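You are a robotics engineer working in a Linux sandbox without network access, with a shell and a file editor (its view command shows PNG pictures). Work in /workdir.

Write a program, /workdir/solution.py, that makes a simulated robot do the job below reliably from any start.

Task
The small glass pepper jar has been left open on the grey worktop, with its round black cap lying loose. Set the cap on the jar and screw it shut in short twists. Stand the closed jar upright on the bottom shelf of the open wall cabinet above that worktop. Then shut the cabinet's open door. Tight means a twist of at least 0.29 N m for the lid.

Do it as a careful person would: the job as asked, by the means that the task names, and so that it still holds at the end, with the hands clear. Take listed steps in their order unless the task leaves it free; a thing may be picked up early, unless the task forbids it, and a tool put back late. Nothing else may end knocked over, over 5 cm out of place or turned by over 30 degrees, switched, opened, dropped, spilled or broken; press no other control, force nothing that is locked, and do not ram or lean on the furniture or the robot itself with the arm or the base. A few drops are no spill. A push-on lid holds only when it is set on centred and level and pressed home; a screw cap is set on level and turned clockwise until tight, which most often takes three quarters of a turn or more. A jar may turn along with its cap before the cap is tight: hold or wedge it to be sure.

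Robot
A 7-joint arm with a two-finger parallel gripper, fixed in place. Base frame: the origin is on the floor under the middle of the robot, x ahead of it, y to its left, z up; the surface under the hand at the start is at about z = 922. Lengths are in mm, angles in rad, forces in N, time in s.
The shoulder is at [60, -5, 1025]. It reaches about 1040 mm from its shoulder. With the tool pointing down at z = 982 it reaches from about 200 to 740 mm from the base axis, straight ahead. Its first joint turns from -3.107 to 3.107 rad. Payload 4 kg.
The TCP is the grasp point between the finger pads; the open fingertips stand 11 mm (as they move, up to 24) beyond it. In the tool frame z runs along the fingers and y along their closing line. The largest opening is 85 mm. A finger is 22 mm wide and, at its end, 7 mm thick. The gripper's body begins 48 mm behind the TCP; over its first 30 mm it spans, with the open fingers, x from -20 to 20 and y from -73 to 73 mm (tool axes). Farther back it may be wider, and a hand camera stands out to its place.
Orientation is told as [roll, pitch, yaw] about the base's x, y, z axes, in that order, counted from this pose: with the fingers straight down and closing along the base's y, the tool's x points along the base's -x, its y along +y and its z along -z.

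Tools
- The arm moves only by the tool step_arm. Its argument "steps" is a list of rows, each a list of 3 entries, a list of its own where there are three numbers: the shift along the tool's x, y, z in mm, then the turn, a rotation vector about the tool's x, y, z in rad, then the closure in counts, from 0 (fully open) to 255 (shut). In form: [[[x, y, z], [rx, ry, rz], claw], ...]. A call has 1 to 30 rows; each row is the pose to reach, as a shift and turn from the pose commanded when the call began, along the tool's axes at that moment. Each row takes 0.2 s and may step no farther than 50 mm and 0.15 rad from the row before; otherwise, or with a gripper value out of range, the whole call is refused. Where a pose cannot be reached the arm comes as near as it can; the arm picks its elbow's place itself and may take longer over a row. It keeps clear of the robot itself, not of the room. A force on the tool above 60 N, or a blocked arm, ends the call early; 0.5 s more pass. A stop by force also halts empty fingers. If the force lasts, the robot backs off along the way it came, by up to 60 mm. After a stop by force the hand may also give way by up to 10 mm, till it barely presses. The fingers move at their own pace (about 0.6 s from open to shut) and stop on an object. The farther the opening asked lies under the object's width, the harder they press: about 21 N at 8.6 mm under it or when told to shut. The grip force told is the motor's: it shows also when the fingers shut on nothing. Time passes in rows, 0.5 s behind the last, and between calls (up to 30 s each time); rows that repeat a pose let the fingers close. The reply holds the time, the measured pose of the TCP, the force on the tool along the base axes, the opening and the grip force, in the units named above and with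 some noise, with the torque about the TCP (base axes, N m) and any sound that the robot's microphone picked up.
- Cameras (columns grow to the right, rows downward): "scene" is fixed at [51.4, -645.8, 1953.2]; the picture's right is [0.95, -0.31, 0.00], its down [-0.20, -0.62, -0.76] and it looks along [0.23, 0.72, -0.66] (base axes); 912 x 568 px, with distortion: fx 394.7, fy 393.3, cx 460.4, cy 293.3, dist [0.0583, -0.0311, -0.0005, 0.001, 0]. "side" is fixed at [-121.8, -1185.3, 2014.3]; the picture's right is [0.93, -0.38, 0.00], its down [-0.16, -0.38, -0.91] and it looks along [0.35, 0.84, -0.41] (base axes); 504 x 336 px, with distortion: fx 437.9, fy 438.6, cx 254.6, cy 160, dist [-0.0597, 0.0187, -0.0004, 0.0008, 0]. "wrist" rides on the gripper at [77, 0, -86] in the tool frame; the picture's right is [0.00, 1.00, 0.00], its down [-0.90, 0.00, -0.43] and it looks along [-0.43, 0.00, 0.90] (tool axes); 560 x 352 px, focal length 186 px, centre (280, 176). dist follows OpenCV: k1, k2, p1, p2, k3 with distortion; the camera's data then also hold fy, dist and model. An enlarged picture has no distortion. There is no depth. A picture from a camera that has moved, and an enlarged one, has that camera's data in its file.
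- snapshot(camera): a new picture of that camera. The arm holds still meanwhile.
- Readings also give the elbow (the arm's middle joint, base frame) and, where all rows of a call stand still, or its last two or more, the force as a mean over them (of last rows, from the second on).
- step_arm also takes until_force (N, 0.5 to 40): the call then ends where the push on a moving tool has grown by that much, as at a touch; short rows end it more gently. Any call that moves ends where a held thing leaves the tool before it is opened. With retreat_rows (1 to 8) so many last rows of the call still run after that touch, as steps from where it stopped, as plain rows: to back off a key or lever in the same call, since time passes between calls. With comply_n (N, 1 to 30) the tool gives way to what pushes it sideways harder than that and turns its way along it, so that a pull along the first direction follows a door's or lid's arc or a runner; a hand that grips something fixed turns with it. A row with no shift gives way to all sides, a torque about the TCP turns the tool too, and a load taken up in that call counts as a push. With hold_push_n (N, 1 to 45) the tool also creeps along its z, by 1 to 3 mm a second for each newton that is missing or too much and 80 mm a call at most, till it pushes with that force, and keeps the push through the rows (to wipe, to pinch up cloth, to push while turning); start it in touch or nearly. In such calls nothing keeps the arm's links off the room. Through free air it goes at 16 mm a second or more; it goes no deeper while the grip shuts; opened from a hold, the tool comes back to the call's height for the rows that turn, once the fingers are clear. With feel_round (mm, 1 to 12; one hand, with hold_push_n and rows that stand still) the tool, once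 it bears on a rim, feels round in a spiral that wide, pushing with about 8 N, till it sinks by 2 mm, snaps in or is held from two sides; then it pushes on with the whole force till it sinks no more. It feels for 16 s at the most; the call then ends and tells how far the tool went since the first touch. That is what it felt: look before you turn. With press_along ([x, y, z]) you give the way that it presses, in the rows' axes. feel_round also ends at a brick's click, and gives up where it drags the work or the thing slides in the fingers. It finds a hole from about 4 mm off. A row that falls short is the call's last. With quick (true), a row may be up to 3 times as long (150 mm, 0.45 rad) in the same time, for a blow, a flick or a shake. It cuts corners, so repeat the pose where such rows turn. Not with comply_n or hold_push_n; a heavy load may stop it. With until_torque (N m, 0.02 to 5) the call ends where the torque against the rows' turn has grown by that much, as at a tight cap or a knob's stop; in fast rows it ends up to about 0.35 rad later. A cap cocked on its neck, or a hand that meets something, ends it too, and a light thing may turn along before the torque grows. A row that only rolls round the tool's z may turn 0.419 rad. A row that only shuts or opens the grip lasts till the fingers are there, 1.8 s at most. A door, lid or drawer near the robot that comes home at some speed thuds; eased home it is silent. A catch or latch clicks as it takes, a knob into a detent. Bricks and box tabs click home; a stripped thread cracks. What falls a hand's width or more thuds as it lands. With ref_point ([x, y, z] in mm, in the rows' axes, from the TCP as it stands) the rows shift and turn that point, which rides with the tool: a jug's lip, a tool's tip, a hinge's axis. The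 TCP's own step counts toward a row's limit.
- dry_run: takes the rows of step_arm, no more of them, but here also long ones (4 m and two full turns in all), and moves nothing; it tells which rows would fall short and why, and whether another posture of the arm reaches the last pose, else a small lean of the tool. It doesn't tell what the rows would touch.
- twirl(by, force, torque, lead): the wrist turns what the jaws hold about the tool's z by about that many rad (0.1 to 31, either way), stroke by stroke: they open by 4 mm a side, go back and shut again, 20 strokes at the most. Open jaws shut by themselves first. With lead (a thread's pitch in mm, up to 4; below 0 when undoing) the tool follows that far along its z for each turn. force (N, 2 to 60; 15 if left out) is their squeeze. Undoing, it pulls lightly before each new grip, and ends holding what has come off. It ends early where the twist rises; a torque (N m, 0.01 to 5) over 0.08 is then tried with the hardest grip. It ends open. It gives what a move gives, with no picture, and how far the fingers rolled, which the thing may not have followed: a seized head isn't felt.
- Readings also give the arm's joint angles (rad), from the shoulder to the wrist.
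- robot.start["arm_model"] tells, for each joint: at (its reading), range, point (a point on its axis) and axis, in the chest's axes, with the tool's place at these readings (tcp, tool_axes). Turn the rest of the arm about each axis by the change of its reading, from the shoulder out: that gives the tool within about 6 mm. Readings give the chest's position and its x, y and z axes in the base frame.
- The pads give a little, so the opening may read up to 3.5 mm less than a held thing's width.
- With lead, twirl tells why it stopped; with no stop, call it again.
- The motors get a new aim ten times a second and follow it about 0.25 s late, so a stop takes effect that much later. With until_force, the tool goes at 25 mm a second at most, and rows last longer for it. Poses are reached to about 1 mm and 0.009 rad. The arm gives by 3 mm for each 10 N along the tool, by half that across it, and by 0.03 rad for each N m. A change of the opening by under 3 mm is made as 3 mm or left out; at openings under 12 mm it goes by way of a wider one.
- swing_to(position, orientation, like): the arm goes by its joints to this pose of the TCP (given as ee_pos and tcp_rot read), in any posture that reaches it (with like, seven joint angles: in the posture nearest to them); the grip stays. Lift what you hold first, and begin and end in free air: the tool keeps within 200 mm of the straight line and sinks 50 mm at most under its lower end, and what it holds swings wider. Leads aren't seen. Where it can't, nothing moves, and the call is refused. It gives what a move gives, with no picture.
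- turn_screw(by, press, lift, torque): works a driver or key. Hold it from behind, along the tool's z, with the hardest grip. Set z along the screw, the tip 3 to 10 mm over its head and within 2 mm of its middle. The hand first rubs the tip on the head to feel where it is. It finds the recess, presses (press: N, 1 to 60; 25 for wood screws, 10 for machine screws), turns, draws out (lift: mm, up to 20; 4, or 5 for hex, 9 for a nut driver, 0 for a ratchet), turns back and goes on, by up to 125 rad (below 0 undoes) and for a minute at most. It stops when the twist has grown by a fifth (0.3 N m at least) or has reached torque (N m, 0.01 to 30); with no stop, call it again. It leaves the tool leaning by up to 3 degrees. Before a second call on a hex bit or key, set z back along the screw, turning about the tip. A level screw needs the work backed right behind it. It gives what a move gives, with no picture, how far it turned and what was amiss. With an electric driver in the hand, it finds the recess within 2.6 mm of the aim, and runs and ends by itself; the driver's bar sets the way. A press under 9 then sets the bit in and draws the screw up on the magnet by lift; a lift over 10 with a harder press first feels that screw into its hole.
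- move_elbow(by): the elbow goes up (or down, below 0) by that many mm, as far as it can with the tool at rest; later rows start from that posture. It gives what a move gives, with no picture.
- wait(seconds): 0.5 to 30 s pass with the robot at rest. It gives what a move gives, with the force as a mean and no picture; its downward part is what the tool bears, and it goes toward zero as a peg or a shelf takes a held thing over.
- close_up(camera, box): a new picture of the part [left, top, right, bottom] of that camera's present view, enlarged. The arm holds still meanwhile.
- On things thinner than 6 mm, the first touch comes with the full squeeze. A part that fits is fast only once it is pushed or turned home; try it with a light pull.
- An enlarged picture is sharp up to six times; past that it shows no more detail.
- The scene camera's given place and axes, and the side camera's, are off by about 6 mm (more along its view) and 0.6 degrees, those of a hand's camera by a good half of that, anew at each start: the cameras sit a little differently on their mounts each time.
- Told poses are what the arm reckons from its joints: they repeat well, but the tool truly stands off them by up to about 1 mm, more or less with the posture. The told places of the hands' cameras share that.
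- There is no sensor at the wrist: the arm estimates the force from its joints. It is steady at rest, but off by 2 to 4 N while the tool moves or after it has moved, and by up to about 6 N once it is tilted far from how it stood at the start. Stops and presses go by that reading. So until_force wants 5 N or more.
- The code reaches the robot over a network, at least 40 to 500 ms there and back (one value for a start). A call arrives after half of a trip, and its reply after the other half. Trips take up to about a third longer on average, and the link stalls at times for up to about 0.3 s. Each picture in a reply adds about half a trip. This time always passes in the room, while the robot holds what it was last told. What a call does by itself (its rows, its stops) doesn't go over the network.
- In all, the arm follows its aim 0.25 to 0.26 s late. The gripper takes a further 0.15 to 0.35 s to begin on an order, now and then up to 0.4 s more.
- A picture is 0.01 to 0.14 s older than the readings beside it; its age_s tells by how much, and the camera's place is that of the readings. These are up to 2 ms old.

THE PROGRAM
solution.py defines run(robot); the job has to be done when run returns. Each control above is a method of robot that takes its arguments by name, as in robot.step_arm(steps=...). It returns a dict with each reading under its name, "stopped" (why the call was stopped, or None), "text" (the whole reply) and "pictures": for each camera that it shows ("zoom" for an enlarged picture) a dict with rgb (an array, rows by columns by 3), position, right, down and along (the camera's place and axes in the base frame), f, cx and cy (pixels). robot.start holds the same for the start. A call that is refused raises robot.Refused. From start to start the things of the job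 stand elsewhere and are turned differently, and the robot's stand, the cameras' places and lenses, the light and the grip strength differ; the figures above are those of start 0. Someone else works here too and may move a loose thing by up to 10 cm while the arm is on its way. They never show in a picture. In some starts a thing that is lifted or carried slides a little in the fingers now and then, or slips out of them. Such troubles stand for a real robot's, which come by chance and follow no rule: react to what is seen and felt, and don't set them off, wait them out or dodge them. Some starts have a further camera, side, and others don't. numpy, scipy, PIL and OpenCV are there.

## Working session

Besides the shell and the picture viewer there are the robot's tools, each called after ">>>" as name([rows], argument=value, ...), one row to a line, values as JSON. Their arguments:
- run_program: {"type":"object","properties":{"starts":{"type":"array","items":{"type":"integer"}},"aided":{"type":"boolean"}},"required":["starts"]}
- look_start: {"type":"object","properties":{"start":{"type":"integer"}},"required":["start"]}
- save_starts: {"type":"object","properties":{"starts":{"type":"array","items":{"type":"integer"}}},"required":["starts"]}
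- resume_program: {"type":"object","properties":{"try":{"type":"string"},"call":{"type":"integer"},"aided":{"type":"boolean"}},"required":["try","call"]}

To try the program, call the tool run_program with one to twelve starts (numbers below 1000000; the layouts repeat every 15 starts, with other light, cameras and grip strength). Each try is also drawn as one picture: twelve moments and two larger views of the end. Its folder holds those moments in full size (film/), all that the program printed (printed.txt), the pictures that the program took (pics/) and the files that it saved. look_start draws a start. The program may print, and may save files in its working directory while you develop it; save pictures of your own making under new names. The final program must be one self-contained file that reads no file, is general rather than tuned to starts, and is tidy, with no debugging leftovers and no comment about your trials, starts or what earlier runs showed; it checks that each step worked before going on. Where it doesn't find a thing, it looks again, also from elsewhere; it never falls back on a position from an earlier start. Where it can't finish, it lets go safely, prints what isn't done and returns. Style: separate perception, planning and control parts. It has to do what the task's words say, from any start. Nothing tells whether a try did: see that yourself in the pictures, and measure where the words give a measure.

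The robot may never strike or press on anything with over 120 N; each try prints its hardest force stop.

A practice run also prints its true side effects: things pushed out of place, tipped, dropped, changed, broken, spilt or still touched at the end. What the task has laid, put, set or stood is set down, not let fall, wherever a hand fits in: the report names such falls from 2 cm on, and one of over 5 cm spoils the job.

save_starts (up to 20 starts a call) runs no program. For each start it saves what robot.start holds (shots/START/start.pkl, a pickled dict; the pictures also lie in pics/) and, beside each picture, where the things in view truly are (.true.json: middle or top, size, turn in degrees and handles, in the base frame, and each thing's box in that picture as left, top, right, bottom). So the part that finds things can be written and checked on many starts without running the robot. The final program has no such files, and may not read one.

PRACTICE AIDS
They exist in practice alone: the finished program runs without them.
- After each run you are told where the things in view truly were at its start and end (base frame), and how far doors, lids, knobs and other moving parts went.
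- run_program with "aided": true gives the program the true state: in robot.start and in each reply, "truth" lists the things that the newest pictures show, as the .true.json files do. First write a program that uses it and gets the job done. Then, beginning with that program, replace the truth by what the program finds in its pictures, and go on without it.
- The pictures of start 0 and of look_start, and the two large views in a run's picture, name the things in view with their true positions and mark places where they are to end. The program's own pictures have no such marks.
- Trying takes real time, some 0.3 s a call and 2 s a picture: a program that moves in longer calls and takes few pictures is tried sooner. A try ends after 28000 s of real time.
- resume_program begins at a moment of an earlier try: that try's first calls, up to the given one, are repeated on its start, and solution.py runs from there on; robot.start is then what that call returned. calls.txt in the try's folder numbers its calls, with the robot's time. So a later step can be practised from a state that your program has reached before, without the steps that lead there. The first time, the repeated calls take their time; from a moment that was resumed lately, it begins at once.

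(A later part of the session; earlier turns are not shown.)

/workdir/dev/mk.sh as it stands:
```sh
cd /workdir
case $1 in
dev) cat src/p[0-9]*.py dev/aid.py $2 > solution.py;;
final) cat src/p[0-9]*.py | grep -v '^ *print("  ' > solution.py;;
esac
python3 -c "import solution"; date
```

```bash
cd /workdir && cat src/p1d_eyes.py
```

```text
class Eyes:
    """Takes pictures and finds the kitchen, the jar and the cap in them."""

    def __init__(self, robot):
        self.robot, self.mount, self.calibrated = robot, np.zeros(6), False
        self.fixed_cameras = [name for name in robot.start["pictures"] if name != "wrist"]
        self.kitchen, self.kitchen_views = None, []

    def look(self, opening):
        picture = self.robot.snapshot(camera="wrist")["pictures"]["wrist"]
        return View(picture, opening).remount(self.mount)

    def look_closer(self, view, points):
        """An enlarged picture of the part of a wrist view that holds these points."""
        pixels, scale, _ = view.project(points)
        low, high = pixels.min(0) - 14 * scale.max(), pixels.max(0) + 14 * scale.max()
        box = np.r_[np.clip(low, 0, view.size - 30), np.clip(high, 30, view.size)]
        reply = self.robot.close_up(camera="wrist", box=box.astype(int).tolist())
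        return View(reply["pictures"]["zoom"], view.opening).remount(self.mount)

    def look_from_afar(self):
        return [View(self.robot.snapshot(camera=name)["pictures"][name])
                for name in self.fixed_cameras]

    # ---- the kitchen

    def find_kitchen(self, view, joints):
        """The kitchen's place and its door's angle, or None."""
        fixed = self.look_from_afar()
        place, score = search_kitchen(fixed + [view])
        print("  kitchen", place, score)
        if score < 45:
            return None
        self.kitchen, self.kitchen_views = Kitchen(*place), [view]
        self.kitchen.door = door_angle(fixed, self.kitchen, joints)
        return self.kitchen

    def refine_kitchen(self, view):
        """Improve the kitchen's place with one more wrist view of the worktop."""
        kitchen = self.kitchen
        self.kitchen_views = [seen.remount(self.mount) for seen in self.kitchen_views[-2:] + [view]]
        place, _ = refine_kitchen(self.kitchen_views, np.r_[kitchen.origin[:2], kitchen.yaw])
        kitchen.place(*place)

    def refine_door(self, joints):
        self.kitchen.door = door_angle(self.look_from_afar(), self.kitchen, joints)
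        print("  door", np.degrees(self.kitchen.door))

    def door_is_shut(self, view):
        """Whether the door's handle is seen where a shut door has it."""
        handle = door_points(0, np.linspace((517, 32, 1450), (517, 32, 1530), 20))
        match, seen = view.edge_match(self.kitchen.to_base(handle), 25)
        print("  handle", (match * seen).mean())
        return (match * seen).mean() > 0.4

    # ---- things on the worktop

    def worktop(self, step):
        """A grid of places on the worktop, but for its far corner, where other things stand."""
        grid = np.mgrid[WORKTOP_FRONT + 10:WORKTOP_BACK - 10:step, -1000:-10:step, 0:1]
        grid = grid.reshape(3, -1).T + WORKTOP_Z * UP
        return self.kitchen.to_base(grid[(grid[:, 0] < 70) | (grid[:, 1] > -740)])

    def spot(self, view, shape, near=None, jar=None):
        """Where a shape stands on the worktop, or None.

        It is first sought near a given place, and never where the jar hides the worktop.
        """
        places = self.worktop(2)
        if jar is not None:
            places = places[~behind_jar(view, places + CAP_HEIGHT / 2 * UP, jar)]
        areas = [places]
        if near is not None:
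            areas.insert(0, places[np.linalg.norm(places[:, :2] - near, axis=1) < 40])
        for places in areas:
            scores = outline_scores(view, shape, places)
            print("    spot", len(shape), scores.max(initial=0).round(2))
            if scores.max(initial=0) > (0.75 if shape is CAP else 0.62):
                return places[np.argmax(scores), :2]
        return None

    def spot_closed_jar(self, views):
        """The closed jar's place, or None, and the yaw of its cap if it lies on its side."""
        places = self.worktop(2)
        standing = np.mean([outline_scores(view, CLOSED_JAR, places) for view in views], axis=0)
        place, yaw, lying = best_lying_jar(views, self.worktop(3), np.arange(36) * np.pi / 18)
        print("  closed", places[np.argmax(standing)], standing.max().round(2), place, yaw, round(lying, 2))
        if max(standing.max(), lying) < 0.62:
            return None, None
        return (place[:2], yaw) if lying > standing.max() else (places[np.argmax(standing), :2], None)

    def locate_lying_jar(self, view, near):
        """The exact place of the closed jar on its side, and the yaw of its cap."""
        places = self.worktop(2)
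        places = places[np.linalg.norm(places[:, :2] - near, axis=1) < 90]
        place, yaw, score = best_lying_jar([view], places, np.arange(72) * np.pi / 36)
        print("  lying", place, np.degrees(yaw), round(score, 2))
        if score < 0.6:
            raise Trouble("the lying jar is not in sight")
        return place[:2], yaw

    def locate_jar(self, view, shape, near):
        """The exact place of the jar on the worktop."""
        place = self.spot(view, shape, near)
        if place is None:
            raise Trouble("the jar is not in sight")
        place = at_height(place, WORKTOP_Z)
        close = self.look_closer(view, np.vstack(shape) + place)
        steep = (view.position - place)[2] > np.linalg.norm((view.position - place)[:2])
        spread = np.r_[20, 20, 0 if steep else 2, 0, 0, 0 if self.calibrated else 6, 0, 0, 0]
        place, _, share = fit_outline([close], shape, place, self.mount, spread)
        print("  jar", place, round(share, 2))
        if share < 0.3:
            raise Trouble("the jar's outline does not fit")
        return place[:2]

    def locate_cap(self, view, near, jar, earlier):
        """The exact place of the cap on the worktop.

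        The close view is added to the earlier ones; together they tell how the camera sits.
        """
        place = self.spot(view, CAP, near, jar)
        if place is None:
            raise Trouble("the cap is not in sight")
        place = at_height(place, WORKTOP_Z)
        earlier.append(self.look_closer(view, CAP[0] + place))
        views = earlier[-1:] if self.calibrated else earlier
        spread = np.r_[20, 20, 0, np.zeros(6) if self.calibrated else MOUNT_SPREAD]
        place, mount, share = fit_outline(views, CAP, place, self.mount, spread)
        print("  cap", place, mount[:3], np.degrees(mount[3:]), round(share, 2))
        if share < 0.8:
            raise Trouble("the cap's outline does not fit")
        self.mount, self.calibrated = mount, self.calibrated or len(views) == 4
        return place[:2]

    # ---- things elsewhere

    def cap_on_jar(self, view, jar):
        """Whether the cap is on top of the jar."""
        grid = np.mgrid[-8:9, -8:9, CLOSED_HEIGHT - CAP_HEIGHT:JAR_HEIGHT + 3:2].reshape(3, -1).T
        return outline_scores(view, CAP, at_height(jar, WORKTOP_Z) + grid).max() > 0.75

    def cap_in_hand(self, view, tool):
        """Where the mouth of the held cap is, in the tool's axes."""
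        def between_fingers(points):
            return np.abs(points @ tool.rot[:, 1]) < 15

        place = tool.pos + tool.rot @ CAP_IN_HAND
        close = self.look_closer(view, CAP[0] + place)
        close.opening = None
        places = place + np.mgrid[-14:14.1:0.5, 0:1, -14:14.1:0.5].reshape(3, -1).T @ tool.rot.T
        scores = outline_scores(close, CAP, places, between_fingers)
        best = np.argmax(scores - 0.005 * np.linalg.norm(places - place, axis=1))
        place, _, share = fit_outline([close], CAP, places[best], self.mount,
                                      np.r_[2, 2, 2, np.zeros(6)], between_fingers)
        print("  held", tool.rot.T @ (place - tool.pos), scores[best].round(2), round(share, 2))
        return tool.rot.T @ (place - tool.pos)

    def jar_on_shelf(self, view):
        """Whether the closed jar stands upright on the shelf, clear of the door."""
        grid = np.mgrid[-50:41:2, -30:31:2, -6:7:2].reshape(3, -1).T
        scores = outline_scores(view, CLOSED_JAR, self.kitchen.to_base(SHELF_PLACE + grid))
        print("  on shelf", scores.max(), grid[np.argmax(scores)])
        return scores.max() > 0.55
```

```bash
cd /workdir && cat src/p2_planning.py
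```

```text
# ======================================================================================
# Planning
# ======================================================================================

# Boxes (x0, x1, y0, y1, z0, z1) in the kitchen frame.
FURNITURE = np.array([
    [WORKTOP_FRONT, 300, WORKTOP_RIGHT, WORKTOP_LEFT, 0, WORKTOP_Z],
    [280, 400, -1500, 1200, 0, 2400],                    # wall
    [-450, 300, 8, 800, 0, 940],                         # range
    [-370, 300, 170, 800, 0, 990],                       # what lies on it
    [-100, 300, 170, 800, 0, 1240],
    [190, 300, 8, 800, 0, 1170],                         # its back panel
    [110, 300, -1100, -760, 0, 1210],                    # far corner of the worktop
    [-2000, 300, -2000, 2000, 0, 905],                   # all that stands on the floor
    [20, 300, -556, 0, CABINET_Z, SHELF_Z],              # bottom shelf
    [190, 300, -556, 0, SHELF_Z, 1540],                  # crockery at its back
    [20, 300, -556, 0, 1630, DOOR_TOP],                  # upper shelves
    [0, 300, -18, 0, CABINET_Z, DOOR_TOP],               # left side
    [0, 300, -1120, -556, CABINET_Z, DOOR_TOP],          # right half
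    [-38, 0, -605, -575, 1425, 1560],                    # its handle
    [-10, 300, 0, 800, 1650, DOOR_TOP],                  # cabinet over the range
], float)

# Boxes in the coordinates of door_points: the leaf and its handle.
DOOR = np.array([[0, DOOR_WIDTH, -DOOR_THICKNESS, 0, CABINET_Z, DOOR_TOP],
                 [505, 530, 0, 40, 1422, 1555]], float)

# Boxes in the base frame: the robot's camera mast, its head, and the unseen room behind.
STAND = np.array([[-60, -15, 135, 175, 700, 1520],
                  [-65, 35, 105, 190, 1520, 1600],
                  [-2000, -350, -2000, 2000, 0, 2400]], float)

# Spheres (x, y, z, radius) in the tool frame that cover the hand and the open fingers.
HAND = np.array([[0, 0, -255, 50], [0, 0, -205, 50], [0, 0, -160, 52], [0, 0, -118, 48],
                 [0, 0, -82, 42], [60, 25, -165, 36], [60, -25, -165, 36], [77, 0, -95, 32],
                 [-42, 0, -110, 22], [0, 48, -62, 30], [0, -48, -62, 30]], float)
FINGERS = np.array([[0, 52, -25, 20], [0, -52, -25, 20], [0, 47, 0, 16], [0, -47, 0, 16]], float)


def box_distance(points, boxes):
    """Distance from each point to the nearest box, below zero inside one."""
    gap = np.maximum(boxes[:, 0::2] - points[..., None, :], points[..., None, :] - boxes[:, 1::2])
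    return (np.linalg.norm(np.maximum(gap, 0), axis=-1) + np.minimum(gap.max(-1), 0)).min(-1)


class Kinematics:
    """The arm's chain of joints. All methods take an array of postures, one to a row."""

    def __init__(self, start):
        model, chest = start["arm_model"], np.array(start["chest position"])
        self.zero, self.limits = np.array(model["at"]), np.array(model["range"])
        self.points = np.array(model["point"]) + chest
        self.axes = np.array(model["axis"]) / np.linalg.norm(model["axis"], axis=1)[:, None]
        self.tcp = np.array(model["tcp"]) + chest
        self.tool = Rotation.from_matrix(np.array(model["tool_axes"]).T).as_matrix()
        self.shoulder = np.array([*self.points[0, :2], self.points[1, 2]])

    def forward(self, q):
        """The tool's place and orientation, and a point and the axis of each joint."""
        rot, shift = np.tile(np.eye(3), (len(q), 1, 1)), np.zeros((len(q), 3))
        points, axes = [], []
        for i, (point, axis) in enumerate(zip(self.points, self.axes)):
            points.append(rot @ point + shift)
            axes.append(rot @ axis)
            rot = rot @ turn(np.outer(q[:, i] - self.zero[i], axis))
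            shift = points[-1] - rot @ point
        return rot @ self.tcp + shift, rot @ self.tool, np.stack(points, 1), np.stack(axes, 1)

    def pose(self, posture):
        pos, rot, _, _ = self.forward(posture[None])
        return Pose(pos[0], rot[0])

    def joints(self, posture):
        """The places of the shoulder, the elbow, the wrist and the tool."""
        pos, _, points, _ = self.forward(posture[None])
        return np.vstack([points[0, [1, 3, 5]], pos])

    def solve(self, q, pose, rounds, elbow_rise=None):
        """Bring postures to a pose by the least joint motion; also tells which got there.

        With elbow_rise, each round also raises the elbows by that much.
        """
        for _ in range(rounds):
            pos, rot, points, axes = self.forward(q)
            spin = Rotation.from_matrix(pose.rot @ rot.transpose(0, 2, 1)).as_rotvec()
            error = np.hstack([(pose.pos - pos) / 1000, spin])
            jacobian = np.concatenate([np.cross(axes, pos[:, None] - points) / 1000, axes], 2)
            if elbow_rise is not None:
                lever = np.cross(axes, points[:, 3:4] - points)[..., 2:] / 1000
                jacobian = np.concatenate([jacobian, lever * (np.arange(7) < 3)[:, None]], 2)
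                error = np.column_stack([error, elbow_rise / 1000])
            normal = jacobian.transpose(0, 2, 1) @ jacobian + 1e-5 * np.eye(error.shape[1])
            change = (jacobian @ np.linalg.solve(normal, error[..., None]))[..., 0]
            q = q + change / np.maximum(1, np.abs(change).max(1, keepdims=True) / 0.4)
        return q, np.linalg.norm(error[:, :6], axis=1) < 2e-3

    def freedom(self, q):
        """How far the joints are from their limits, and the elbow from being stretched out."""
        ends = np.minimum(q - self.limits[:, 0], self.limits[:, 1] - q).min(1)
        return np.minimum(ends, q[:, 3] - 0.25)

    def elbow_room(self, q):
        """swing_to keeps to a given posture only if its elbow is high: how much higher it is."""
        pos, _, points, _ = self.forward(q)
        return points[:, 3, 2] - np.maximum(pos[:, 2] - 85, self.shoulder[2] + 135)


class Planner:
    """Chooses postures and routes that keep the arm clear of the room."""

    def __init__(self, kinematics, kitchen):
        self.arm, self.kitchen = kinematics, kitchen
        self.random = np.random.default_rng(0)
        self.worktop_empty = False

    def clearance(self, q, door=None, things=None):
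        """Least gap of the links and of the hand.

        At work, things lists (place, radius, height) of what is to be kept clear of, and the
        fingers are left out. On the way, the arm stays above all that may stand on the worktop.
        """
        pos, rot, points, _ = self.arm.forward(q)
        shoulder, elbow, wrist = points[:, 1], points[:, 3], points[:, 5]
        links = [shoulder + k * (elbow - shoulder) for k in (0.4, 0.55, 0.7, 0.85, 1.0)]
        links += [elbow + k * (wrist - elbow) for k in (0.2, 0.4, 0.6, 0.8, 1.0)]
        hand = np.vstack([HAND, FINGERS]) if things is None else HAND
        centres = np.concatenate([np.stack(links, 1),
                                  pos[:, None] + hand[:, :3] @ rot.transpose(0, 2, 1)], 1)
        radii = np.r_[50, 50, 50, 55, 65, 55, 48, 48, 50, 55, hand[:, 3]]
        inside = self.kitchen.from_base(centres)
        door_axes = door_points(self.kitchen.door if door is None else door, np.eye(3))
        gaps = np.minimum(box_distance(inside, FURNITURE), box_distance(centres, STAND))
        gaps = np.minimum(gaps, box_distance(inside @ door_axes.T, DOOR))
        if things is None and not self.worktop_empty:
            gaps = np.minimum(gaps, box_distance(inside, FURNITURE[:1] + [30, 0, 0, -60, 0, 95]))
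        for place, radius, height in things or ():
            aside = np.linalg.norm(centres[..., :2] - place[:2], axis=-1) - radius
            above = centres[..., 2] - WORKTOP_Z - height
            gaps = np.minimum(gaps, np.hypot(np.maximum(aside, 0), np.maximum(above, 0)))
        column = np.stack([shoulder - k * UP for k in (0, 70, 140)] + links[:2], 1)
        to_column = np.linalg.norm(centres[:, len(links):, None] - column[:, None], axis=-1).min(-1)
        gaps[:, len(links):] = np.minimum(gaps[:, len(links):], to_column - 75)
        gaps -= radii
        return gaps[:, :len(links)].min(1), gaps[:, len(links):].min(1)

    def ease(self, q, door=None, things=()):
        """1 where there is ample room, 0 at a collision or a joint's end."""
        links, hand = self.clearance(q, door, things)
        return np.minimum.reduce([links / 50, hand / 8, self.arm.freedom(q) / 0.25, np.ones(len(q))])

    def rehearse(self, q, poses, things=(), doors=None):
        """Follow straight lines through the poses as step_arm does, from each posture.

        Gives the least ease on the way, and the last postures.
        """
        ease = np.ones(len(q))
        for i, goal in enumerate(poses):
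            door = None if doors is None else doors[i]
            for pose in straight_line(poses[max(i - 1, 0)], goal, 40, 0.2):
                q, reached = self.arm.solve(q, pose, 3)
                ease = np.minimum(ease, np.where(reached, self.ease(q, door, things), -1))
        return ease, q

    def raise_elbow(self, q, pose, things=()):
        """Postures at the same pose that a swing can end in, and the least ease between."""
        rise, ease = np.maximum(-self.arm.elbow_room(q), 0), np.ones(len(q))
        for _ in range(8 if rise.any() else 0):
            q, _ = self.arm.solve(q, pose, 1, rise / 8)
            q, _ = self.arm.solve(q, pose, 1)
            ease = np.minimum(ease, self.ease(q, None, things))
        return q, np.where(self.arm.elbow_room(q) > -10, ease, -1)

    def postures(self, pose, now):
        """A spread of postures that put the tool at the pose."""
        azimuth = bearing(pose.pos - 300 * pose.rot[:, 2] - self.arm.shoulder)
        swivel = np.repeat(np.linspace(-1.8, 1.8, 19), 3)
        seeds = np.zeros((len(swivel), 7))
        seeds[:, 0], seeds[:, 1], seeds[:, 2] = azimuth + swivel, 0.3 + 0.3 * swivel ** 2, swivel
        seeds[:, 3], seeds[:, 5] = 1.6, np.tile([1.2, -1.0, -0.3], 19)
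        q, reached = self.arm.solve(np.vstack([seeds, now]), pose, 25)
        q = (q[reached] + np.pi) % (2 * np.pi) - np.pi
        flipped = q * [1, 1, 1, 1, 1, -1, 1] - np.pi * np.sign(q) * [0, 0, 0, 0, 1, 0, 1]
        q = np.vstack([q, flipped])
        return q[self.arm.freedom(q) > 0]

    def best_posture(self, poses, now, things=(), doors=None):
        """The posture at the first pose from which the others are best followed, and its ease."""
        q = self.postures(poses[0], now)
        if not len(q):
            return None, -1.0
        ease, _ = self.rehearse(q, poses, things, doors)
        ease = np.minimum(ease, self.raise_elbow(q, poses[0], things)[1])
        awkward = np.abs(q[:, [2, 4, 6]]).sum(1) + 2 * (q[:, 1] < 0) + 3 * (self.arm.elbow_room(q) < 0)
        best = np.argmax(ease - 0.03 * np.abs(q - now).max(1) - 0.02 * awkward)
        return q[best], float(ease[best])

    def choose(self, options, now, things=(), doors=None):
        """The first list of poses that is followed with ease, else the best, and its posture."""
        best = None, None, 0.1
        for poses in options:
            posture, ease = self.best_posture(poses, now, things, doors)
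            if ease > best[2] + 0.05:
                best = poses, posture, ease
            if ease > 0.8:
                break
        if best[0] is None:
            raise Trouble("the arm cannot get there")
        return best[:2]

    def route(self, start, goal):
        """Postures between which the arm can swing by its joints, ending at the goal."""
        ends = np.array([start, goal])

        def room(q):
            return np.minimum.reduce([*self.clearance(q), self.arm.elbow_room(q) + 30])

        room_at_ends = room(ends)

        def clear(q):
            """Less room is asked near the ends of the way, if they have less themselves."""
            asked = room_at_ends - 3 + 50 * cdist(q[:, :6], ends[:, :6], "chebyshev")
            return room(q) >= np.minimum(asked.min(1), 30)

        def free(a, b):
            return clear(np.linspace(a, b, int(np.abs(b - a).max() / 0.03) + 2)).all()

        if free(start, goal):
            return [goal]
        found = []
        for spread in (0.4, 0.5, 0.6, 0.7, 0.8, 0.6, 0.8, 1.0):
            share = self.random.uniform(-0.2, 1.1, (2000, 1)) + self.random.normal(0, 0.2, (2000, 7))
            nodes = start + np.clip(share, 0, 1) * (goal - start)
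            nodes += self.random.normal(0, spread, nodes.shape) * self.random.random((2000, 1))
            nodes = nodes[clear(nodes) & (self.arm.freedom(nodes) > 0.05)]
            path = self._shortest_path(np.vstack([ends, nodes]), clear, free)
            if path is not None:
                found.append(self._without_detours(path, free))
            if len(found) == 3:
                break
        if not found:
            raise Trouble("no free way for the arm")
        return min(found, key=lambda path: np.abs(np.diff([start] + path, axis=0))[:, :6].sum())

    def _shortest_path(self, nodes, clear, free):
        """From the first node to the second, moving elbow, wrist and tool as little as can be."""
        pos, _, points, _ = self.arm.forward(nodes)
        marks = np.hstack([pos / 2, points[:, 3], points[:, 5], 150 * nodes])
        lengths = cdist(marks, marks)
        nearest = np.argsort(lengths, axis=1)[:, 1:11]
        linked = np.zeros(lengths.shape, bool)
        for column in nearest.T:
            linked[np.arange(len(nodes)), column] = clear((nodes + nodes[column]) / 2)
        linked[:2] = lengths[:2] < 300
        lengths *= linked | linked.T
        for _ in range(100):
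            _, before = dijkstra(csr_matrix(lengths), indices=1, return_predecessors=True)
            if before[0] < 0:
                break
            path = [0]
            while path[-1] != 1:
                path.append(before[path[-1]])
            blocked = [(a, b) for a, b in zip(path, path[1:]) if not free(nodes[a], nodes[b])]
            if not blocked:
                return nodes[path]
            for a, b in blocked:
                lengths[a, b] = lengths[b, a] = 0
        return None

    @staticmethod
    def _without_detours(path, free):
        short, i = [], 0
        while i < len(path) - 1:
            i = next(j for j in range(len(path) - 1, i, -1) if j == i + 1 or free(path[i], path[j]))
            short.append(path[i])
        return short


GRIP_HEIGHT, HIGH_GRIP = 62.0, 70.0
HOVER = 85.0
RIM_Z = WORKTOP_Z + JAR_HEIGHT
SURVEYS = [(-430, 0.95), (-230, 1.2), (-630, 1.2), (-560, 0.7), (-280, 0.7)]


def in_parts(route):
    """The postures along a route, after its first, at most about a radian apart."""
    for start, end in zip(route, route[1:]):
        count = int(np.abs((end - start) * [1, 1, 1, 1, 1, 1, 0.5]).max()) + 1
        yield from np.linspace(start, end, count + 1)[1:]


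def survey_pose(kitchen, y, dip):
    """Where the wrist camera overlooks the worktop around this distance from the hinge."""
    return Pose(kitchen.to_base([-335, y, 1200]), tool_rot(kitchen.yaw, dip))


def side_approach(place, azimuth, dip, height=GRIP_HEIGHT):
    """Three poses that lead to a grip on a standing jar: from above, before it, at it."""
    grip = Pose(at_height(place, WORKTOP_Z + height), tool_rot(azimuth, dip))
    before = shifted(grip, -75 * heading(azimuth) + 25 * UP)
    return [shifted(before, 95 * UP), before, grip]


def working_room(planner, places, cap):
    """How well a jar at these places can be capped from above: a gap in mm, below 0 if not."""
    inside = planner.kitchen.from_base(np.c_[places, np.zeros(len(places))])
    reach = np.linalg.norm(places - planner.arm.shoulder[:2], axis=1)
    gaps = [reach - 460, 585 - reach, inside[:, 0] - WORKTOP_FRONT - 50, -110 - inside[:, 0],
            -150 - inside[:, 1]]
    if cap is not None:
        gaps.append(np.linalg.norm(places - cap, axis=1) - 105)
    return np.min(gaps, axis=0)


def work_spots(planner, jar, cap):
    """Places for capping the jar, first those that it gets to by a short way past the cap."""
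    grid = np.mgrid[WORKTOP_FRONT:0:15, -800:-100:15].reshape(2, -1).T
    spots = planner.kitchen.to_base(np.c_[grid, np.zeros(len(grid))])[:, :2]
    room = working_room(planner, spots, cap)
    way = spots - jar
    length = np.linalg.norm(way, axis=1)
    cost = length - 4 * np.minimum(room, 30)
    if cap is not None:
        share = np.clip(way @ (cap - jar) / np.maximum(length, 1) ** 2, 0, 1)
        passing = np.linalg.norm(jar + share[:, None] * way - cap, axis=1)
        cost += 20 * np.maximum(min(70, np.linalg.norm(cap - jar) - 1) - passing, 0)
    return spots[room > 8][np.argsort(cost[room > 8])]


def carry_options(planner, jar, spots):
    """Ways to take the jar by its side and bring it to one of the spots."""
    radial = bearing(jar - planner.arm.shoulder[:2])
    for spot in spots[:12:4]:
        swing = bearing(spot - planner.arm.shoulder[:2]) - radial
        for dip in (0.7, 0.5, 0.3):
            for aside in (0, -0.4, 0.4):
                yield (side_approach(jar, radial + aside, dip)
                       + side_approach(spot, radial + aside + swing, dip)[::-1])


def lying_approach(jar, yaw, dip):
    """Poses above, at and again above the lying jar. Held so, it is upright at that dip."""
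    place = at_height(jar, WORKTOP_Z + 27) + (HIGH_GRIP - CLOSED_HEIGHT / 2) * heading(yaw)
    return [Pose(place + rise * UP, tool_rot(yaw, np.pi / 2 + dip)) for rise in (120, 0, 160)]


def standing_options(planner, spots, dip):
    """Ways to bring the jar that was taken lying down on a spot, and to leave it there."""
    for spot in spots[:12:4]:
        for aside in (0.8, -0.8, 0.5, -0.5):
            azimuth = bearing(spot - planner.arm.shoulder[:2]) + aside
            stand, *retreat = side_approach(spot, azimuth, dip, HIGH_GRIP)[::-1]
            yield [shifted(stand, 140 * UP), shifted(stand, 25 * UP), stand, *retreat]


def shelf_poses(kitchen, dip):
    """Three poses that bring the jar to its place on the shelf: before it, over it, at it."""
    stand = Pose(kitchen.to_base(SHELF_PLACE + GRIP_HEIGHT * UP), tool_rot(kitchen.yaw, dip))
    over = shifted(stand, 25 * UP)
    return [shifted(over, -170 * heading(kitchen.yaw)), over, stand]


def shelving_options(planner, jar):
    """Ways to take the closed jar by its side and stand it on the shelf."""
    for aside in (0, 0.3, -0.3, 0.6, -0.6, 0.8, -0.8, 1.0, -1.0):
        for dip in (0.2, 0.15):
            approach = side_approach(jar, bearing(jar - planner.arm.shoulder[:2]) + aside, dip)
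            yield approach + [shifted(approach[-1], 60 * UP)] + shelf_poses(planner.kitchen, dip)


def hooking_poses(neck, azimuth, mouth_in_hand):
    """Poses that hook the low edge of the tilted cap over the neck and then level the cap.

    The neck nests in the cap's skirt, which centres the light jar.
    """
    ahead_above_tilt = [(4, 8, .2), (4, 3, .2), (4, .7, .2), (4, .7, .2), (2, .7, .2), (0, .7, .2),
                        (-2, .7, .2), (-3.5, .5, .2), (-3.5, -.5, .2), (-3.5, -2, .2),
                        (-3.5, -2.5, .16), (-3.5, -3, .11), (-3, -4, .06), (-2.5, -4.5, .02),
                        (-1.5, -5, 0), (0, -6, 0)]
    poses = []
    for ahead, above, tilt in ahead_above_tilt:
        rot = tool_rot(azimuth, np.pi / 2 + tilt)
        mouth = at_height(neck, WORKTOP_Z + JAR_HEIGHT + above) + ahead * heading(azimuth)
        poses.append(Pose(mouth - rot @ mouth_in_hand, rot))
    return poses


def door_pose(kitchen, angle, gap, reach):
    """Fingers up, their tips this far off the door's outer face, just over its lower edge.

    They start at this reach from the hinge, and slide outward as the door shuts.
    """
    along, out, _ = door_points(angle, np.eye(3))
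    shut = np.clip(1 - angle / (np.pi / 2), 0, 1)
    z = UP - (0.1 + 0.55 * shut) * out + (0.05 + 0.1 * shut) * along
    z /= np.linalg.norm(z)
    x = out - (out @ z) * z
    x /= np.linalg.norm(x)
    corner = door_points(angle, [reach + (460 - reach) * shut ** 3, gap, CABINET_Z + 30])
    return Pose(kitchen.to_base(corner + 11 * x - 22 * z),
                kitchen.rot @ np.column_stack([x, np.cross(z, x), z]))


def door_path(kitchen, angles, reach):
    """Poses that come up from under the open door to its outer face and follow it shut."""
    beside = door_pose(kitchen, angles[0], 50, reach)
    rot = turn(0.68 * kitchen.rot @ door_points(angles[0], [0, 1, 0])) @ beside.rot
    under = Pose(at_height(beside.pos + 285 * (rot[:, 2] - beside.rot[:, 2]), CABINET_Z - 48), rot)
    return [under, beside] + [door_pose(kitchen, angle, 0, reach) for angle in angles]


def way_out(kitchen, pose):
    """Poses that take the empty hand from its work to where the arm can swing."""
    inside = kitchen.from_base(pose.pos)
    if pose.rot[2, 2] > 0.5:
        return [shifted(pose, 60 * pose.rot[:, 0] - 20 * UP)]
    if inside[2] > CABINET_Z and inside[0] > -90:
        return [shifted(pose, (-90 - inside[0]) * heading(kitchen.yaw) + 10 * UP)]
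    if inside[2] < RIM_Z + HOVER - 5:
        back = shifted(pose, -75 * pose.rot[:, 2] + 10 * UP)
        return [back, shifted(back, max(RIM_Z + HOVER - back.pos[2], 0) * UP)]
    return []
```

```bash
cd /workdir && bash dev/mk.sh dev
```

```text
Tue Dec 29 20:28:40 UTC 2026
```

>>> run_program(starts=[310,311,312,313,314,300], aided=true)

```text
start 310: the program ran to its end; ended at 346 s after 181 calls; force stops 0; side effects: none; picture: runs/034_start310/film.png
truly, at the start (base frame, mm): spice jar middle [590.0, -315.0, 972.0], turned 143.0 degrees; near wall cabinet left door middle [448.0, 237.0, 1748.0], turned to 90.0 degrees (shut 0.0, open 100.0); lid middle [550.0, -100.0, 931.0], turned 0.0 degrees; near base cabinet drawer middle [612.0, -48.0, 772.0], slid to 0.0 (shut 0.0, open 360.0)
truly, at the end (base frame, mm): spice jar middle [829.0, -44.0, 1432.0], turned 17.0 degrees; near wall cabinet left door middle [734.0, -31.0, 1748.0], turned to -0.0 degrees (shut 0.0, open 100.0); lid middle [829.0, -44.0, 1477.0], turned -12.0 degrees; tall glass middle [984.0, -38.0, 1457.0], turned -110.0 degrees
truly, parts that move: near wall cabinet left door turns from 0 (shut) to 100 (open) degrees: 90 at the start, -0 to 90 on the way, -0 at the end; near base cabinet drawer slides from 0 (shut) to 360 (open) mm: 0 at the start, 0 to 0 on the way, 0 at the end
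Trouble: stopped in row 4: the held thing left the tool; the commanded pose is now the measured one
The job is done.

start 311: the program ran to its end; ended at 308 s after 209 calls; force stops 0; side effects: none; picture: runs/034_start311/film.png
truly, at the start (base frame, mm): spice jar middle [651.0, -155.0, 972.0], turned -127.0 degrees; near wall cabinet left door middle [448.0, 237.0, 1748.0], turned to 90.0 degrees (shut 0.0, open 100.0); lid middle [550.0, -100.0, 931.0], turned 0.0 degrees; near base cabinet drawer middle [612.0, -48.0, 772.0], slid to 0.0 (shut 0.0, open 360.0)
truly, at the end (base frame, mm): spice jar middle [830.0, -42.0, 1432.0], turned 35.0 degrees; near wall cabinet left door middle [734.0, -31.0, 1748.0], turned to -0.0 degrees (shut 0.0, open 100.0); lid middle [830.0, -42.0, 1477.0], turned -71.0 degrees
truly, parts that move: near wall cabinet left door turns from 0 (shut) to 100 (open) degrees: 90 at the start, 0 to 90 on the way, -0 at the end; near base cabinet drawer slides from 0 (shut) to 360 (open) mm: 0 at the start, 0 to 0 on the way, 0 at the end
The job is done.

start 312: the program ran to its end; ended at 436 s after 302 calls; force stops 0; side effects: none; picture: runs/034_start312/film.png
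truly, at the start (base frame, mm): spice jar middle [566.0, -532.0, 972.0], turned 67.0 degrees; near wall cabinet bottom shelf top [523.0, -747.0, 1382.0], turned -135.0 degrees; near wall cabinet left door middle [591.0, -43.0, 1748.0], turned to 90.0 degrees (shut 0.0, open 100.0); lid middle [424.0, -354.0, 931.0], turned -45.0 degrees; range oven dial middle [596.0, 101.0, 852.0], turned to 0.0 degrees (shut 0.0, open 260.0)
truly, at the end (base frame, mm): spice jar middle [661.0, -514.0, 1432.0], turned 90.0 degrees; near wall cabinet bottom shelf top [523.0, -747.0, 1382.0], turned -135.0 degrees; near wall cabinet left door middle [603.0, -434.0, 1748.0], turned to -0.0 degrees (shut 0.0, open 100.0); lid middle [661.0, -514.0, 1477.0], turned 109.0 degrees; egg cup middle [634.0, -678.0, 1413.0], turned -114.0 degrees
truly, parts that move: near wall cabinet left door turns from 0 (shut) to 100 (open) degrees: 90 at the start, -0 to 90 on the way, -0 at the end; range oven dial turns from 0 (shut) to 260 (open) degrees: 0 at the start, 0 to 0 on the way, 0 at the end; near base cabinet drawer slides from 0 (shut) to 360 (open) mm: 0 at the start, 0 to 0 on the way, 0 at the end; screw organiser lid turns from 0 (shut) to 100 (open) degrees: -0 at the start, -0 to -0 on the way, -0 at the end
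Not done: the cap has not been felt to bear 0.29 N m.

start 313: the program ran to its end; ended at 300 s after 164 calls; force stops 0; side effects: none; picture: runs/034_start313/film.png
truly, at the start (base frame, mm): spice jar middle [627.0, -355.0, 972.0], turned 54.0 degrees; near wall cabinet left door middle [448.0, 237.0, 1748.0], turned to 90.0 degrees (shut 0.0, open 100.0); lid middle [550.0, -100.0, 931.0], turned 0.0 degrees; near base cabinet drawer middle [612.0, -48.0, 772.0], slid to 0.0 (shut 0.0, open 360.0)
truly, at the end (base frame, mm): spice jar middle [830.0, -51.0, 1432.0], turned -72.0 degrees; near wall cabinet left door middle [734.0, -31.0, 1748.0], turned to -0.0 degrees (shut 0.0, open 100.0); lid middle [830.0, -51.0, 1477.0], turned -14.0 degrees; egg cup middle [928.0, -181.0, 1413.0], turned -69.0 degrees; tall glass middle [984.0, -38.0, 1457.0], turned -110.0 degrees
truly, parts that move: near wall cabinet left door turns from 0 (shut) to 100 (open) degrees: 90 at the start, 0 to 90 on the way, -0 at the end; near base cabinet drawer slides from 0 (shut) to 360 (open) mm: 0 at the start, 0 to 0 on the way, 0 at the end; impact driver chuck turns from 0 (shut) to 360 (open) degrees: 0 at the start, 0 to 0 on the way, 0 at the end; impact driver trigger slides from 0 (shut) to 7 (open) mm: -0 at the start, -0 to -0 on the way, -0 at the end
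The job is done.

start 314: the program ran to its end; ended at 416 s after 302 calls; force stops 0; side effects: none; picture: runs/034_start314/film.png
truly, at the start (base frame, mm): spice jar middle [581.0, -282.0, 972.0], turned 179.0 degrees; near wall cabinet left door middle [448.0, 237.0, 1748.0], turned to 90.0 degrees (shut 0.0, open 100.0); lid middle [550.0, -100.0, 931.0], turned 0.0 degrees; near base cabinet drawer middle [612.0, -48.0, 772.0], slid to 0.0 (shut 0.0, open 360.0)
truly, at the end (base frame, mm): spice jar middle [832.0, -39.0, 1432.0], turned -135.0 degrees; near wall cabinet left door middle [734.0, -31.0, 1748.0], turned to -0.0 degrees (shut 0.0, open 100.0); lid middle [832.0, -39.0, 1477.0], turned 162.0 degrees; tall glass middle [984.0, -38.0, 1457.0], turned -110.0 degrees
truly, parts that move: near wall cabinet left door turns from 0 (shut) to 100 (open) degrees: 90 at the start, -0 to 90 on the way, -0 at the end; near base cabinet drawer slides from 0 (shut) to 360 (open) mm: 0 at the start, 0 to 0 on the way, 0 at the end; impact driver chuck turns from 0 (shut) to 360 (open) degrees: 0 at the start, 0 to 0 on the way, 0 at the end; screw organiser lid turns from 0 (shut) to 100 (open) degrees: -0 at the start, -0 to -0 on the way, -0 at the end
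Not done: the cap has not been felt to bear 0.29 N m.

start 300: the program ran to its end; ended at 360 s after 208 calls; force stops 0; side effects: spice jar tipped; picture: runs/034_start300/film.png
truly, at the start (base frame, mm): spice jar middle [615.0, -54.0, 972.0], turned -155.0 degrees; near wall cabinet left door middle [448.0, 237.0, 1748.0], turned to 90.0 degrees (shut 0.0, open 100.0); lid middle [550.0, -100.0, 931.0], turned 0.0 degrees; near base cabinet drawer middle [612.0, -48.0, 772.0], slid to 0.0 (shut 0.0, open 360.0)
truly, at the end (base frame, mm): spice jar middle [680.0, 72.0, 944.0], turned -107.0 degrees; near wall cabinet left door middle [448.0, 237.0, 1748.0], turned to 90.0 degrees (shut 0.0, open 100.0); lid middle [723.0, 59.0, 944.0], turned -107.0 degrees
truly, parts that move: near wall cabinet left door turns from 0 (shut) to 100 (open) degrees: 90 at the start, 90 to 90 on the way, 90 at the end; near base cabinet drawer slides from 0 (shut) to 360 (open) mm: 0 at the start, 0 to 0 on the way, 0 at the end; range oven dial turns from 0 (shut) to 260 (open) degrees: 0 at the start, 0 to 0 on the way, 0 at the end
Trouble: the jar is not in sight
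Trouble: stopped in row 6: the held thing left the tool; the commanded pose is now the measured one
Trouble: the arm cannot get there
Trouble: the arm cannot get there
Trouble: the arm cannot get there
Trouble: the arm cannot get there
Trouble: the arm cannot get there
Trouble: the arm cannot get there
Trouble: the arm cannot get there
Trouble: the arm cannot get there
Not done: the cap has not been felt to bear 0.29 N m; the jar is not on the shelf; the door is not shut.
```

```bash
cd /workdir && for s in 310 311 312 313 314 300; do echo == $s; grep '^#' runs/034_start$s/log.txt | grep -v 'spot' | cut -c1-170; done; cat dev/rel.py
```

```text
== 310
#   kitchen [725.2  245.66   0.  ] 129.1044015658318
#   door 90.0
#   survey [ 589.19 -310.55] [550.28 -98.72] [725.83 240.04   0.  ] 0.004285714285714283 0
#   jar [ 591.44 -313.58  922.  ] 0.76
#   cap [551.42 -98.49 922.  ] [  0.     1.34 -11.47] [-0.08  0.   -0.  ] 0.95
#   cap [ 549.6  -100.56  922.  ] [  1.97   2.14 -11.18] [-0.19  0.11  0.01] 0.97
#   cap [ 549.65 -100.42  922.  ] [  2.27   1.29 -11.23] [-0.39  0.02 -0.05] 0.98
#   cap [ 549.49 -100.38  922.  ] [  2.38  -0.71 -11.12] [-0.91 -0.02 -0.07] 0.96
#   held [ 1.19  0.75 22.85] 0.68 1.0
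#   held [ 1.49  0.62 21.15] 0.85 1.0
#   jar [ 532.75 -290.94  922.  ] 0.76
#   hook True 1034.4 [ 0.  0. 24.]
#   jar [ 532.46 -290.83  922.  ] 0.8
#   palm at 976.4 [-6.2  4.  42.7]
#   jar [ 534.32 -292.48  922.  ] 0.78
#   palm at 976.4 [-7.   4.2 43.5]
#   proof True 1.4790580017804307
#   jar [ 530.57 -293.02  922.  ] 0.63
# Trouble: stopped in row 4: the held thing left the tool; the commanded pose is now the measured one
#   closed [ 533.51 -287.71  922.  ] 0.87 [ 551.99 -307.96  922.  ] 2.0943951023931953 0.58
#   survey [ 533.51 -287.71] None [723.75 246.56   0.  ] 0.0014285714285714266 3
#   jar [ 532.87 -287.14  922.  ] 0.65
#   at shelf False
#   on shelf 0.8414935905379767 [-2 -2  2]
#   door 90.0
#   door True 0.1353695890040693 1
#   handle 0.8276843391049711
# The job is done.
== 311
#   kitchen [728.49 245.8   -0.  ] 121.62106413930475
#   door 90.0
#   survey [ 650.98 -150.99] [549.06 -94.85] [728.55 248.9    0.  ] -0.00142857142857143 0
#   jar [ 651.02 -151.35  922.  ] 0.83
#   cap [551.68 -96.96 922.  ] [ 0.    0.37 -2.95] [-0.05  0.   -0.  ] 0.97
#   cap [550.3  -99.36 922.  ] [ 2.17  0.84 -2.55] [-0.14  0.11  0.  ] 0.98
#   cap [550.39 -99.07 922.  ] [ 2.77 -0.72 -2.67] [-0.51 -0.08 -0.09] 0.98
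#   cap [550.37 -99.06 922.  ] [ 2.89 -1.17 -2.45] [-0.63 -0.12 -0.12] 0.98
#   held [ 1.36 -0.52 22.22] 0.85 0.98
#   held [ 2.05 -0.7  21.76] 0.8 0.94
#   jar [ 565.33 -235.51  922.  ] 0.76
#   hook True 1034.9 [ 0.  0. 24.]
#   jar [ 566.14 -232.44  922.  ] 0.78
#   palm at 976.7 [-5.3  2.5 42.7]
#   jar [ 568.52 -232.4   922.  ] 0.76
#   palm at 976.5 [-5.4  2.8 42.2]
#   proof False 9.895483760414873
#   jar [ 571.08 -232.21  922.  ] 0.75
#   palm at 976.8 [-6.9  3.  43.9]
#   jar [ 573.4 -232.5  922. ] 0.85
#   palm at 976.5 [-6.7  2.3 43. ]
#   proof True 8.405793493074718
#   jar [ 573.17 -231.98  922.  ] 0.91
#   at shelf False
#   on shelf 0.8418035127344208 [2 0 0]
#   door 90.0
#   door True 3.8672475914013424 1
#   handle 0.8137255282422309
# The job is done.
== 312
#   kitchen [ 788.74 -228.35   -0.78] 116.70893034356286
#   door 90.0
#   survey [ 562.83 -525.06] [ 425.96 -350.88] [ 793.15 -234.84    0.  ] -0.7871428571428573 0
#   jar [ 569.07 -530.31  922.  ] 0.72
#   cap [ 427.75 -351.66  922.  ] [ 0.02  1.18 -9.93] [-0.08  0.01 -0.  ] 0.96
#   cap [ 424.79 -353.76  922.  ] [ 2.96  1.48 -9.64] [-0.15  0.16  0.01] 0.98
#   cap [ 424.75 -353.64  922.  ] [ 2.6   0.6  -9.65] [-0.39  0.22  0.05] 0.97
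#   cap [ 424.82 -353.67  922.  ] [ 3.06  1.36 -9.29] [-0.18  0.11 -0.03] 0.98
#   held [ 1.12 -0.07 22.72] 0.99 0.98
#   held [ 1.55 -0.24 22.07] 0.87 0.94
#   jar [ 344.49 -471.6   922.  ] 0.81
#   hook True 1034.7 [ 0.  0. 24.]
#   jar [ 343.35 -471.81  922.  ] 0.87
#   palm at 976.8 [-2.6  5.6 43.3]
#   jar [ 347.16 -475.26  922.  ] 0.86
#   palm at 976.2 [-2.4  4.4 44.3]
#   proof False 9.822916950703338
#   jar [ 350.47 -475.69  922.  ] 0.82
#   palm at 976.6 [-4.1  6.5 42. ]
#   jar [ 354.47 -478.63  922.  ] 0.81
#   palm at 976.4 [-2.8  4.8 44.2]
#   proof False 9.82291695070333
#   jar [ 357.45 -479.09  922.  ] 0.84
#   palm at 976.6 [-2.9  5.4 41.1]
#   jar [ 359.46 -482.2   922.  ] 0.89
#   palm at 976.5 [-2.8  4.6 43.7]
#   proof False 9.651029612164102
#   jar [ 362.47 -482.92  922.  ] 0.87
#   palm at 976.7 [-0.4  3.4 39.6]
#   jar [ 368.07 -484.78  922.  ] 0.85
#   palm at 976.6 [-1.9  4.6 41.8]
#   proof False 9.42184649411178
#   jar [ 366.77 -483.02  922.  ] 0.69
#   at shelf False
#   on shelf 0.836944136943074 [2 0 0]
#   door 90.0
#   door True 1.8219213488004922 1
#   handle 0.7886692916994782
# Not done: the cap has not been felt to bear 0.29 N m.
== 313
#   kitchen [727.77 267.94  -0.01] 124.00234709005835
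#   door 90.0
#   survey [ 626.7  -352.96] [549.07 -98.85] [726.55 238.89   0.  ] -0.0014285714285714284 0
#   jar [ 627.04 -352.77  922.  ] 0.83
#   cap [550.95 -98.21 922.  ] [ 0.01  0.58 -4.97] [-0.06  0.   -0.  ] 0.98
#   cap [550.42 -99.86 922.  ] [ 1.4   0.51 -4.98] [-0.12  0.08  0.01] 0.98
#   cap [550.34 -99.9  922.  ] [ 0.98  0.48 -4.81] [-0.14  0.19  0.07] 0.98
#   cap [550.24 -99.87 922.  ] [ 1.44 -0.63 -4.59] [-0.44  0.07  0.01] 0.98
#   held [ 0.76 -0.88 22.73] 0.64 1.0
#   held [ 1.51 -1.12 21.91] 0.59 1.0
#   jar [ 532.92 -291.53  922.  ] 0.76
#   hook True 1034.8 [ 0.  0. 24.]
#   jar [ 533.22 -289.43  922.  ] 0.73
#   palm at 976.6 [-6.8  3.4 42.5]
#   jar [ 535.86 -290.56  922.  ] 0.77
#   palm at 976.4 [-5.   3.1 41.7]
#   proof True 9.687255151679317
#   jar [ 534.35 -290.07  922.  ] 0.77
#   at shelf False
#   on shelf 0.7682214083019461 [2 0 0]
#   door 90.0
#   door True 1.6684628907598913 1
#   handle 0.8012416031948346
# The job is done.
== 314
#   kitchen [724.63 227.38   0.  ] 122.1770431390673
#   door 91.0
#   survey [ 581.79 -275.9 ] [548.05 -93.85] [725.55 251.9    0.  ] -0.0014285714285714284 0
#   jar [ 584.13 -278.16  922.  ] 0.82
#   cap [551.43 -95.14 922.  ] [ 0.01  0.73 -6.3 ] [-0.06 -0.   -0.01] 0.98
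#   cap [ 549.8  -100.97  922.  ] [ 5.    0.92 -6.08] [-0.13  0.25  0.01] 0.98
#   cap [ 549.63 -100.71  922.  ] [ 4.52 -1.23 -6.18] [-0.69  0.3   0.16] 0.98
#   cap [ 549.66 -100.74  922.  ] [ 3.81 -0.77 -6.04] [-0.57  0.49  0.27] 0.98
#   held [ 1.44  0.78 22.79] 0.75 1.0
#   held [ 1.58  0.92 22.58] 0.75 0.96
#   jar [ 545.76 -264.82  922.  ] 0.78
#   hook True 1035.1 [ 0.  0. 24.]
#   jar [ 545.88 -264.3   922.  ] 0.69
#   palm at 976.6 [-7.4  2.5 45.7]
#   jar [ 549.65 -265.24  922.  ] 0.78
#   palm at 976.5 [-5.6  3.5 44.1]
#   proof False 9.638314113058598
#   jar [ 551.61 -264.84  922.  ] 0.74
#   palm at 976.4 [-6.   4.9 45.1]
#   jar [ 555.01 -266.2   922.  ] 0.81
#   palm at 976.5 [-6.2  1.9 43.6]
#   proof False 9.752905672084774
#   jar [ 557.34 -266.19  922.  ] 0.83
#   palm at 976.6 [-7.7  3.3 44.2]
#   jar [ 559.17 -268.48  922.  ] 0.79
#   palm at 976.4 [-6.   4.8 44. ]
#   proof False 9.638314113058598
#   jar [ 560.78 -268.05  922.  ] 0.76
#   palm at 976.4 [-6.6  2.3 42.3]
#   jar [ 563.86 -270.94  922.  ] 0.76
#   palm at 976.5 [-6.7  1.7 43.9]
#   proof False 9.752905672084776
#   jar [ 561.09 -270.63  922.  ] 0.61
#   at shelf False
#   on shelf 0.8094429166408545 [ 4 -2  0]
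#   door 91.0
#   door True 0.8673967775333367 1
#   handle 0.7316929096119678
# Not done: the cap has not been felt to bear 0.29 N m.
== 300
#   kitchen [726.63 244.38   0.  ] 143.5376624493859
#   door 91.0
#   survey [616.13 -49.26] [546.41 -97.66] [717.4  253.32   0.  ] 0.005714285714285715 0
#   jar [610.82 -51.94 922.  ] 0.83
#   cap [ 547.2 -100.   922. ] [-0.   -0.25  2.25] [-0.03 -0.   -0.  ] 0.98
#   cap [550.34 -99.91 922.  ] [-0.7  -2.75  1.12] [ 0.04 -0.01  0.01] 0.98
#   cap [550.41 -99.84 922.  ] [-0.42 -3.04  1.14] [-0.02 -0.08 -0.05] 0.98
#   cap [550.26 -99.84 922.  ] [-1.77 -4.65  1.42] [-0.47  0.28  0.15] 0.94
#   held [ 1.33  0.42 22.25] 0.89 0.96
#   held [ 1.23  0.75 22.2 ] 0.77 0.96
#   jar [573.16  35.77 922.  ] 0.87
#   hook True 1034.7 [ 0.  0. 24.]
#   jar [574.27  35.76 922.  ] 0.8
#   palm at 976.8 [-7.6 -1.3 46.9]
#   jar [577.26  38.12 922.  ] 0.85
#   palm at 976.9 [-6.9 -0.3 46.5]
#   proof False 9.500454371233047
#   jar [578.11  39.78 922.  ] 0.85
#   palm at 976.6 [-7.  -0.3 47.3]
# Trouble: the jar is not in sight
#   closed [623.57  37.85 922.  ] 0.38 [652.12  42.26 922.  ] 5.934119456780721 0.81
#   survey [652.12  42.26] None [725.46 247.41   0.  ] -0.004285714285714285 2
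#   lying [656.    40.66 922.  ] 345.0 0.89
# Trouble: stopped in row 6: the held thing left the tool; the commanded pose is now the measured one
#   closed [ 402.24 -510.64  922.  ] 0.33 [678.83  75.07 922.  ] 5.934119456780721 0.83
#   survey [678.83  75.07] None [721.24 247.36   0.  ] 8.673617379884035e-19 2
# Trouble: the arm cannot get there
#   closed [642.3   49.45 922.  ] 0.33 [678.9   75.16 922.  ] 5.934119456780721 0.83
#   survey [678.9   75.16] None [721.3  247.45   0.  ] 8.673617379884035e-19 2
# Trouble: the arm cannot get there
#   closed [ 402.36 -502.46  922.  ] 0.32 [678.96  75.25 922.  ] 5.934119456780721 0.83
#   survey [678.96  75.25] None [721.36 247.54   0.  ] 8.673617379884035e-19 2
# Trouble: the arm cannot get there
#   closed [ 401.77 -510.2   922.  ] 0.34 [679.18  75.06 922.  ] 5.934119456780721 0.83
#   survey [679.18  75.06] None [721.85 247.35   0.  ] -0.0014285714285714277 2
# Trouble: the arm cannot get there
#   closed [ 401.84 -528.62  922.  ] 0.33 [681.76  73.01 922.  ] 5.934119456780721 0.81
#   survey [681.76  73.01] None [720.63 248.3    0.  ] 0.0028571428571428567 2
# Trouble: the arm cannot get there
#   closed [ 403.19 -505.35  922.  ] 0.33 [678.97  74.81 922.  ] 5.934119456780721 0.84
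#   survey [678.97  74.81] None [721.11 247.1    0.  ] 0.0014285714285714281 2
# Trouble: the arm cannot get there
#   closed [ 403.25 -504.26  922.  ] 0.33 [679.04  72.9  922.  ] 5.934119456780721 0.82
#   survey [679.04  72.9 ] None [721.17 248.19   0.  ] 0.0014285714285714281 2
# Trouble: the arm cannot get there
#   closed [ 403.31 -505.17  922.  ] 0.33 [679.1   74.99 922.  ] 5.934119456780721 0.84
#   survey [679.1   74.99] None [721.24 247.28   0.  ] 0.0014285714285714281 2
# Trouble: the arm cannot get there
# Not done: the cap has not been felt to bear 0.29 N m; the jar is not on the shelf; the door is not shut.
import sys,re
for run in sys.argv[1:]:
    out=[];last=None
    for l in open(run+'/log.txt'):
        m=re.search(r"^(\d+) (\S+) snapshot.*'spice jar', \[(.*?)\], (\S+), (\d+)\) \('lid', \[(.*?)\], (\S+), (\d+)\)",l)
        if m:
            j=eval(m[3]);c=eval(m[6])
            if abs(j[0]-c[0])+abs(j[1]-c[1])<25 and c[2]-j[2]<135:
                x=(round((float(m[7])-float(m[4])+180)%360-180),round(c[2]-j[2]))
                if x!=last or 'follow' in m[2]: out.append('%s:%s/%s'%(m[1],*x))
                last=x
    print(run,*out)
```

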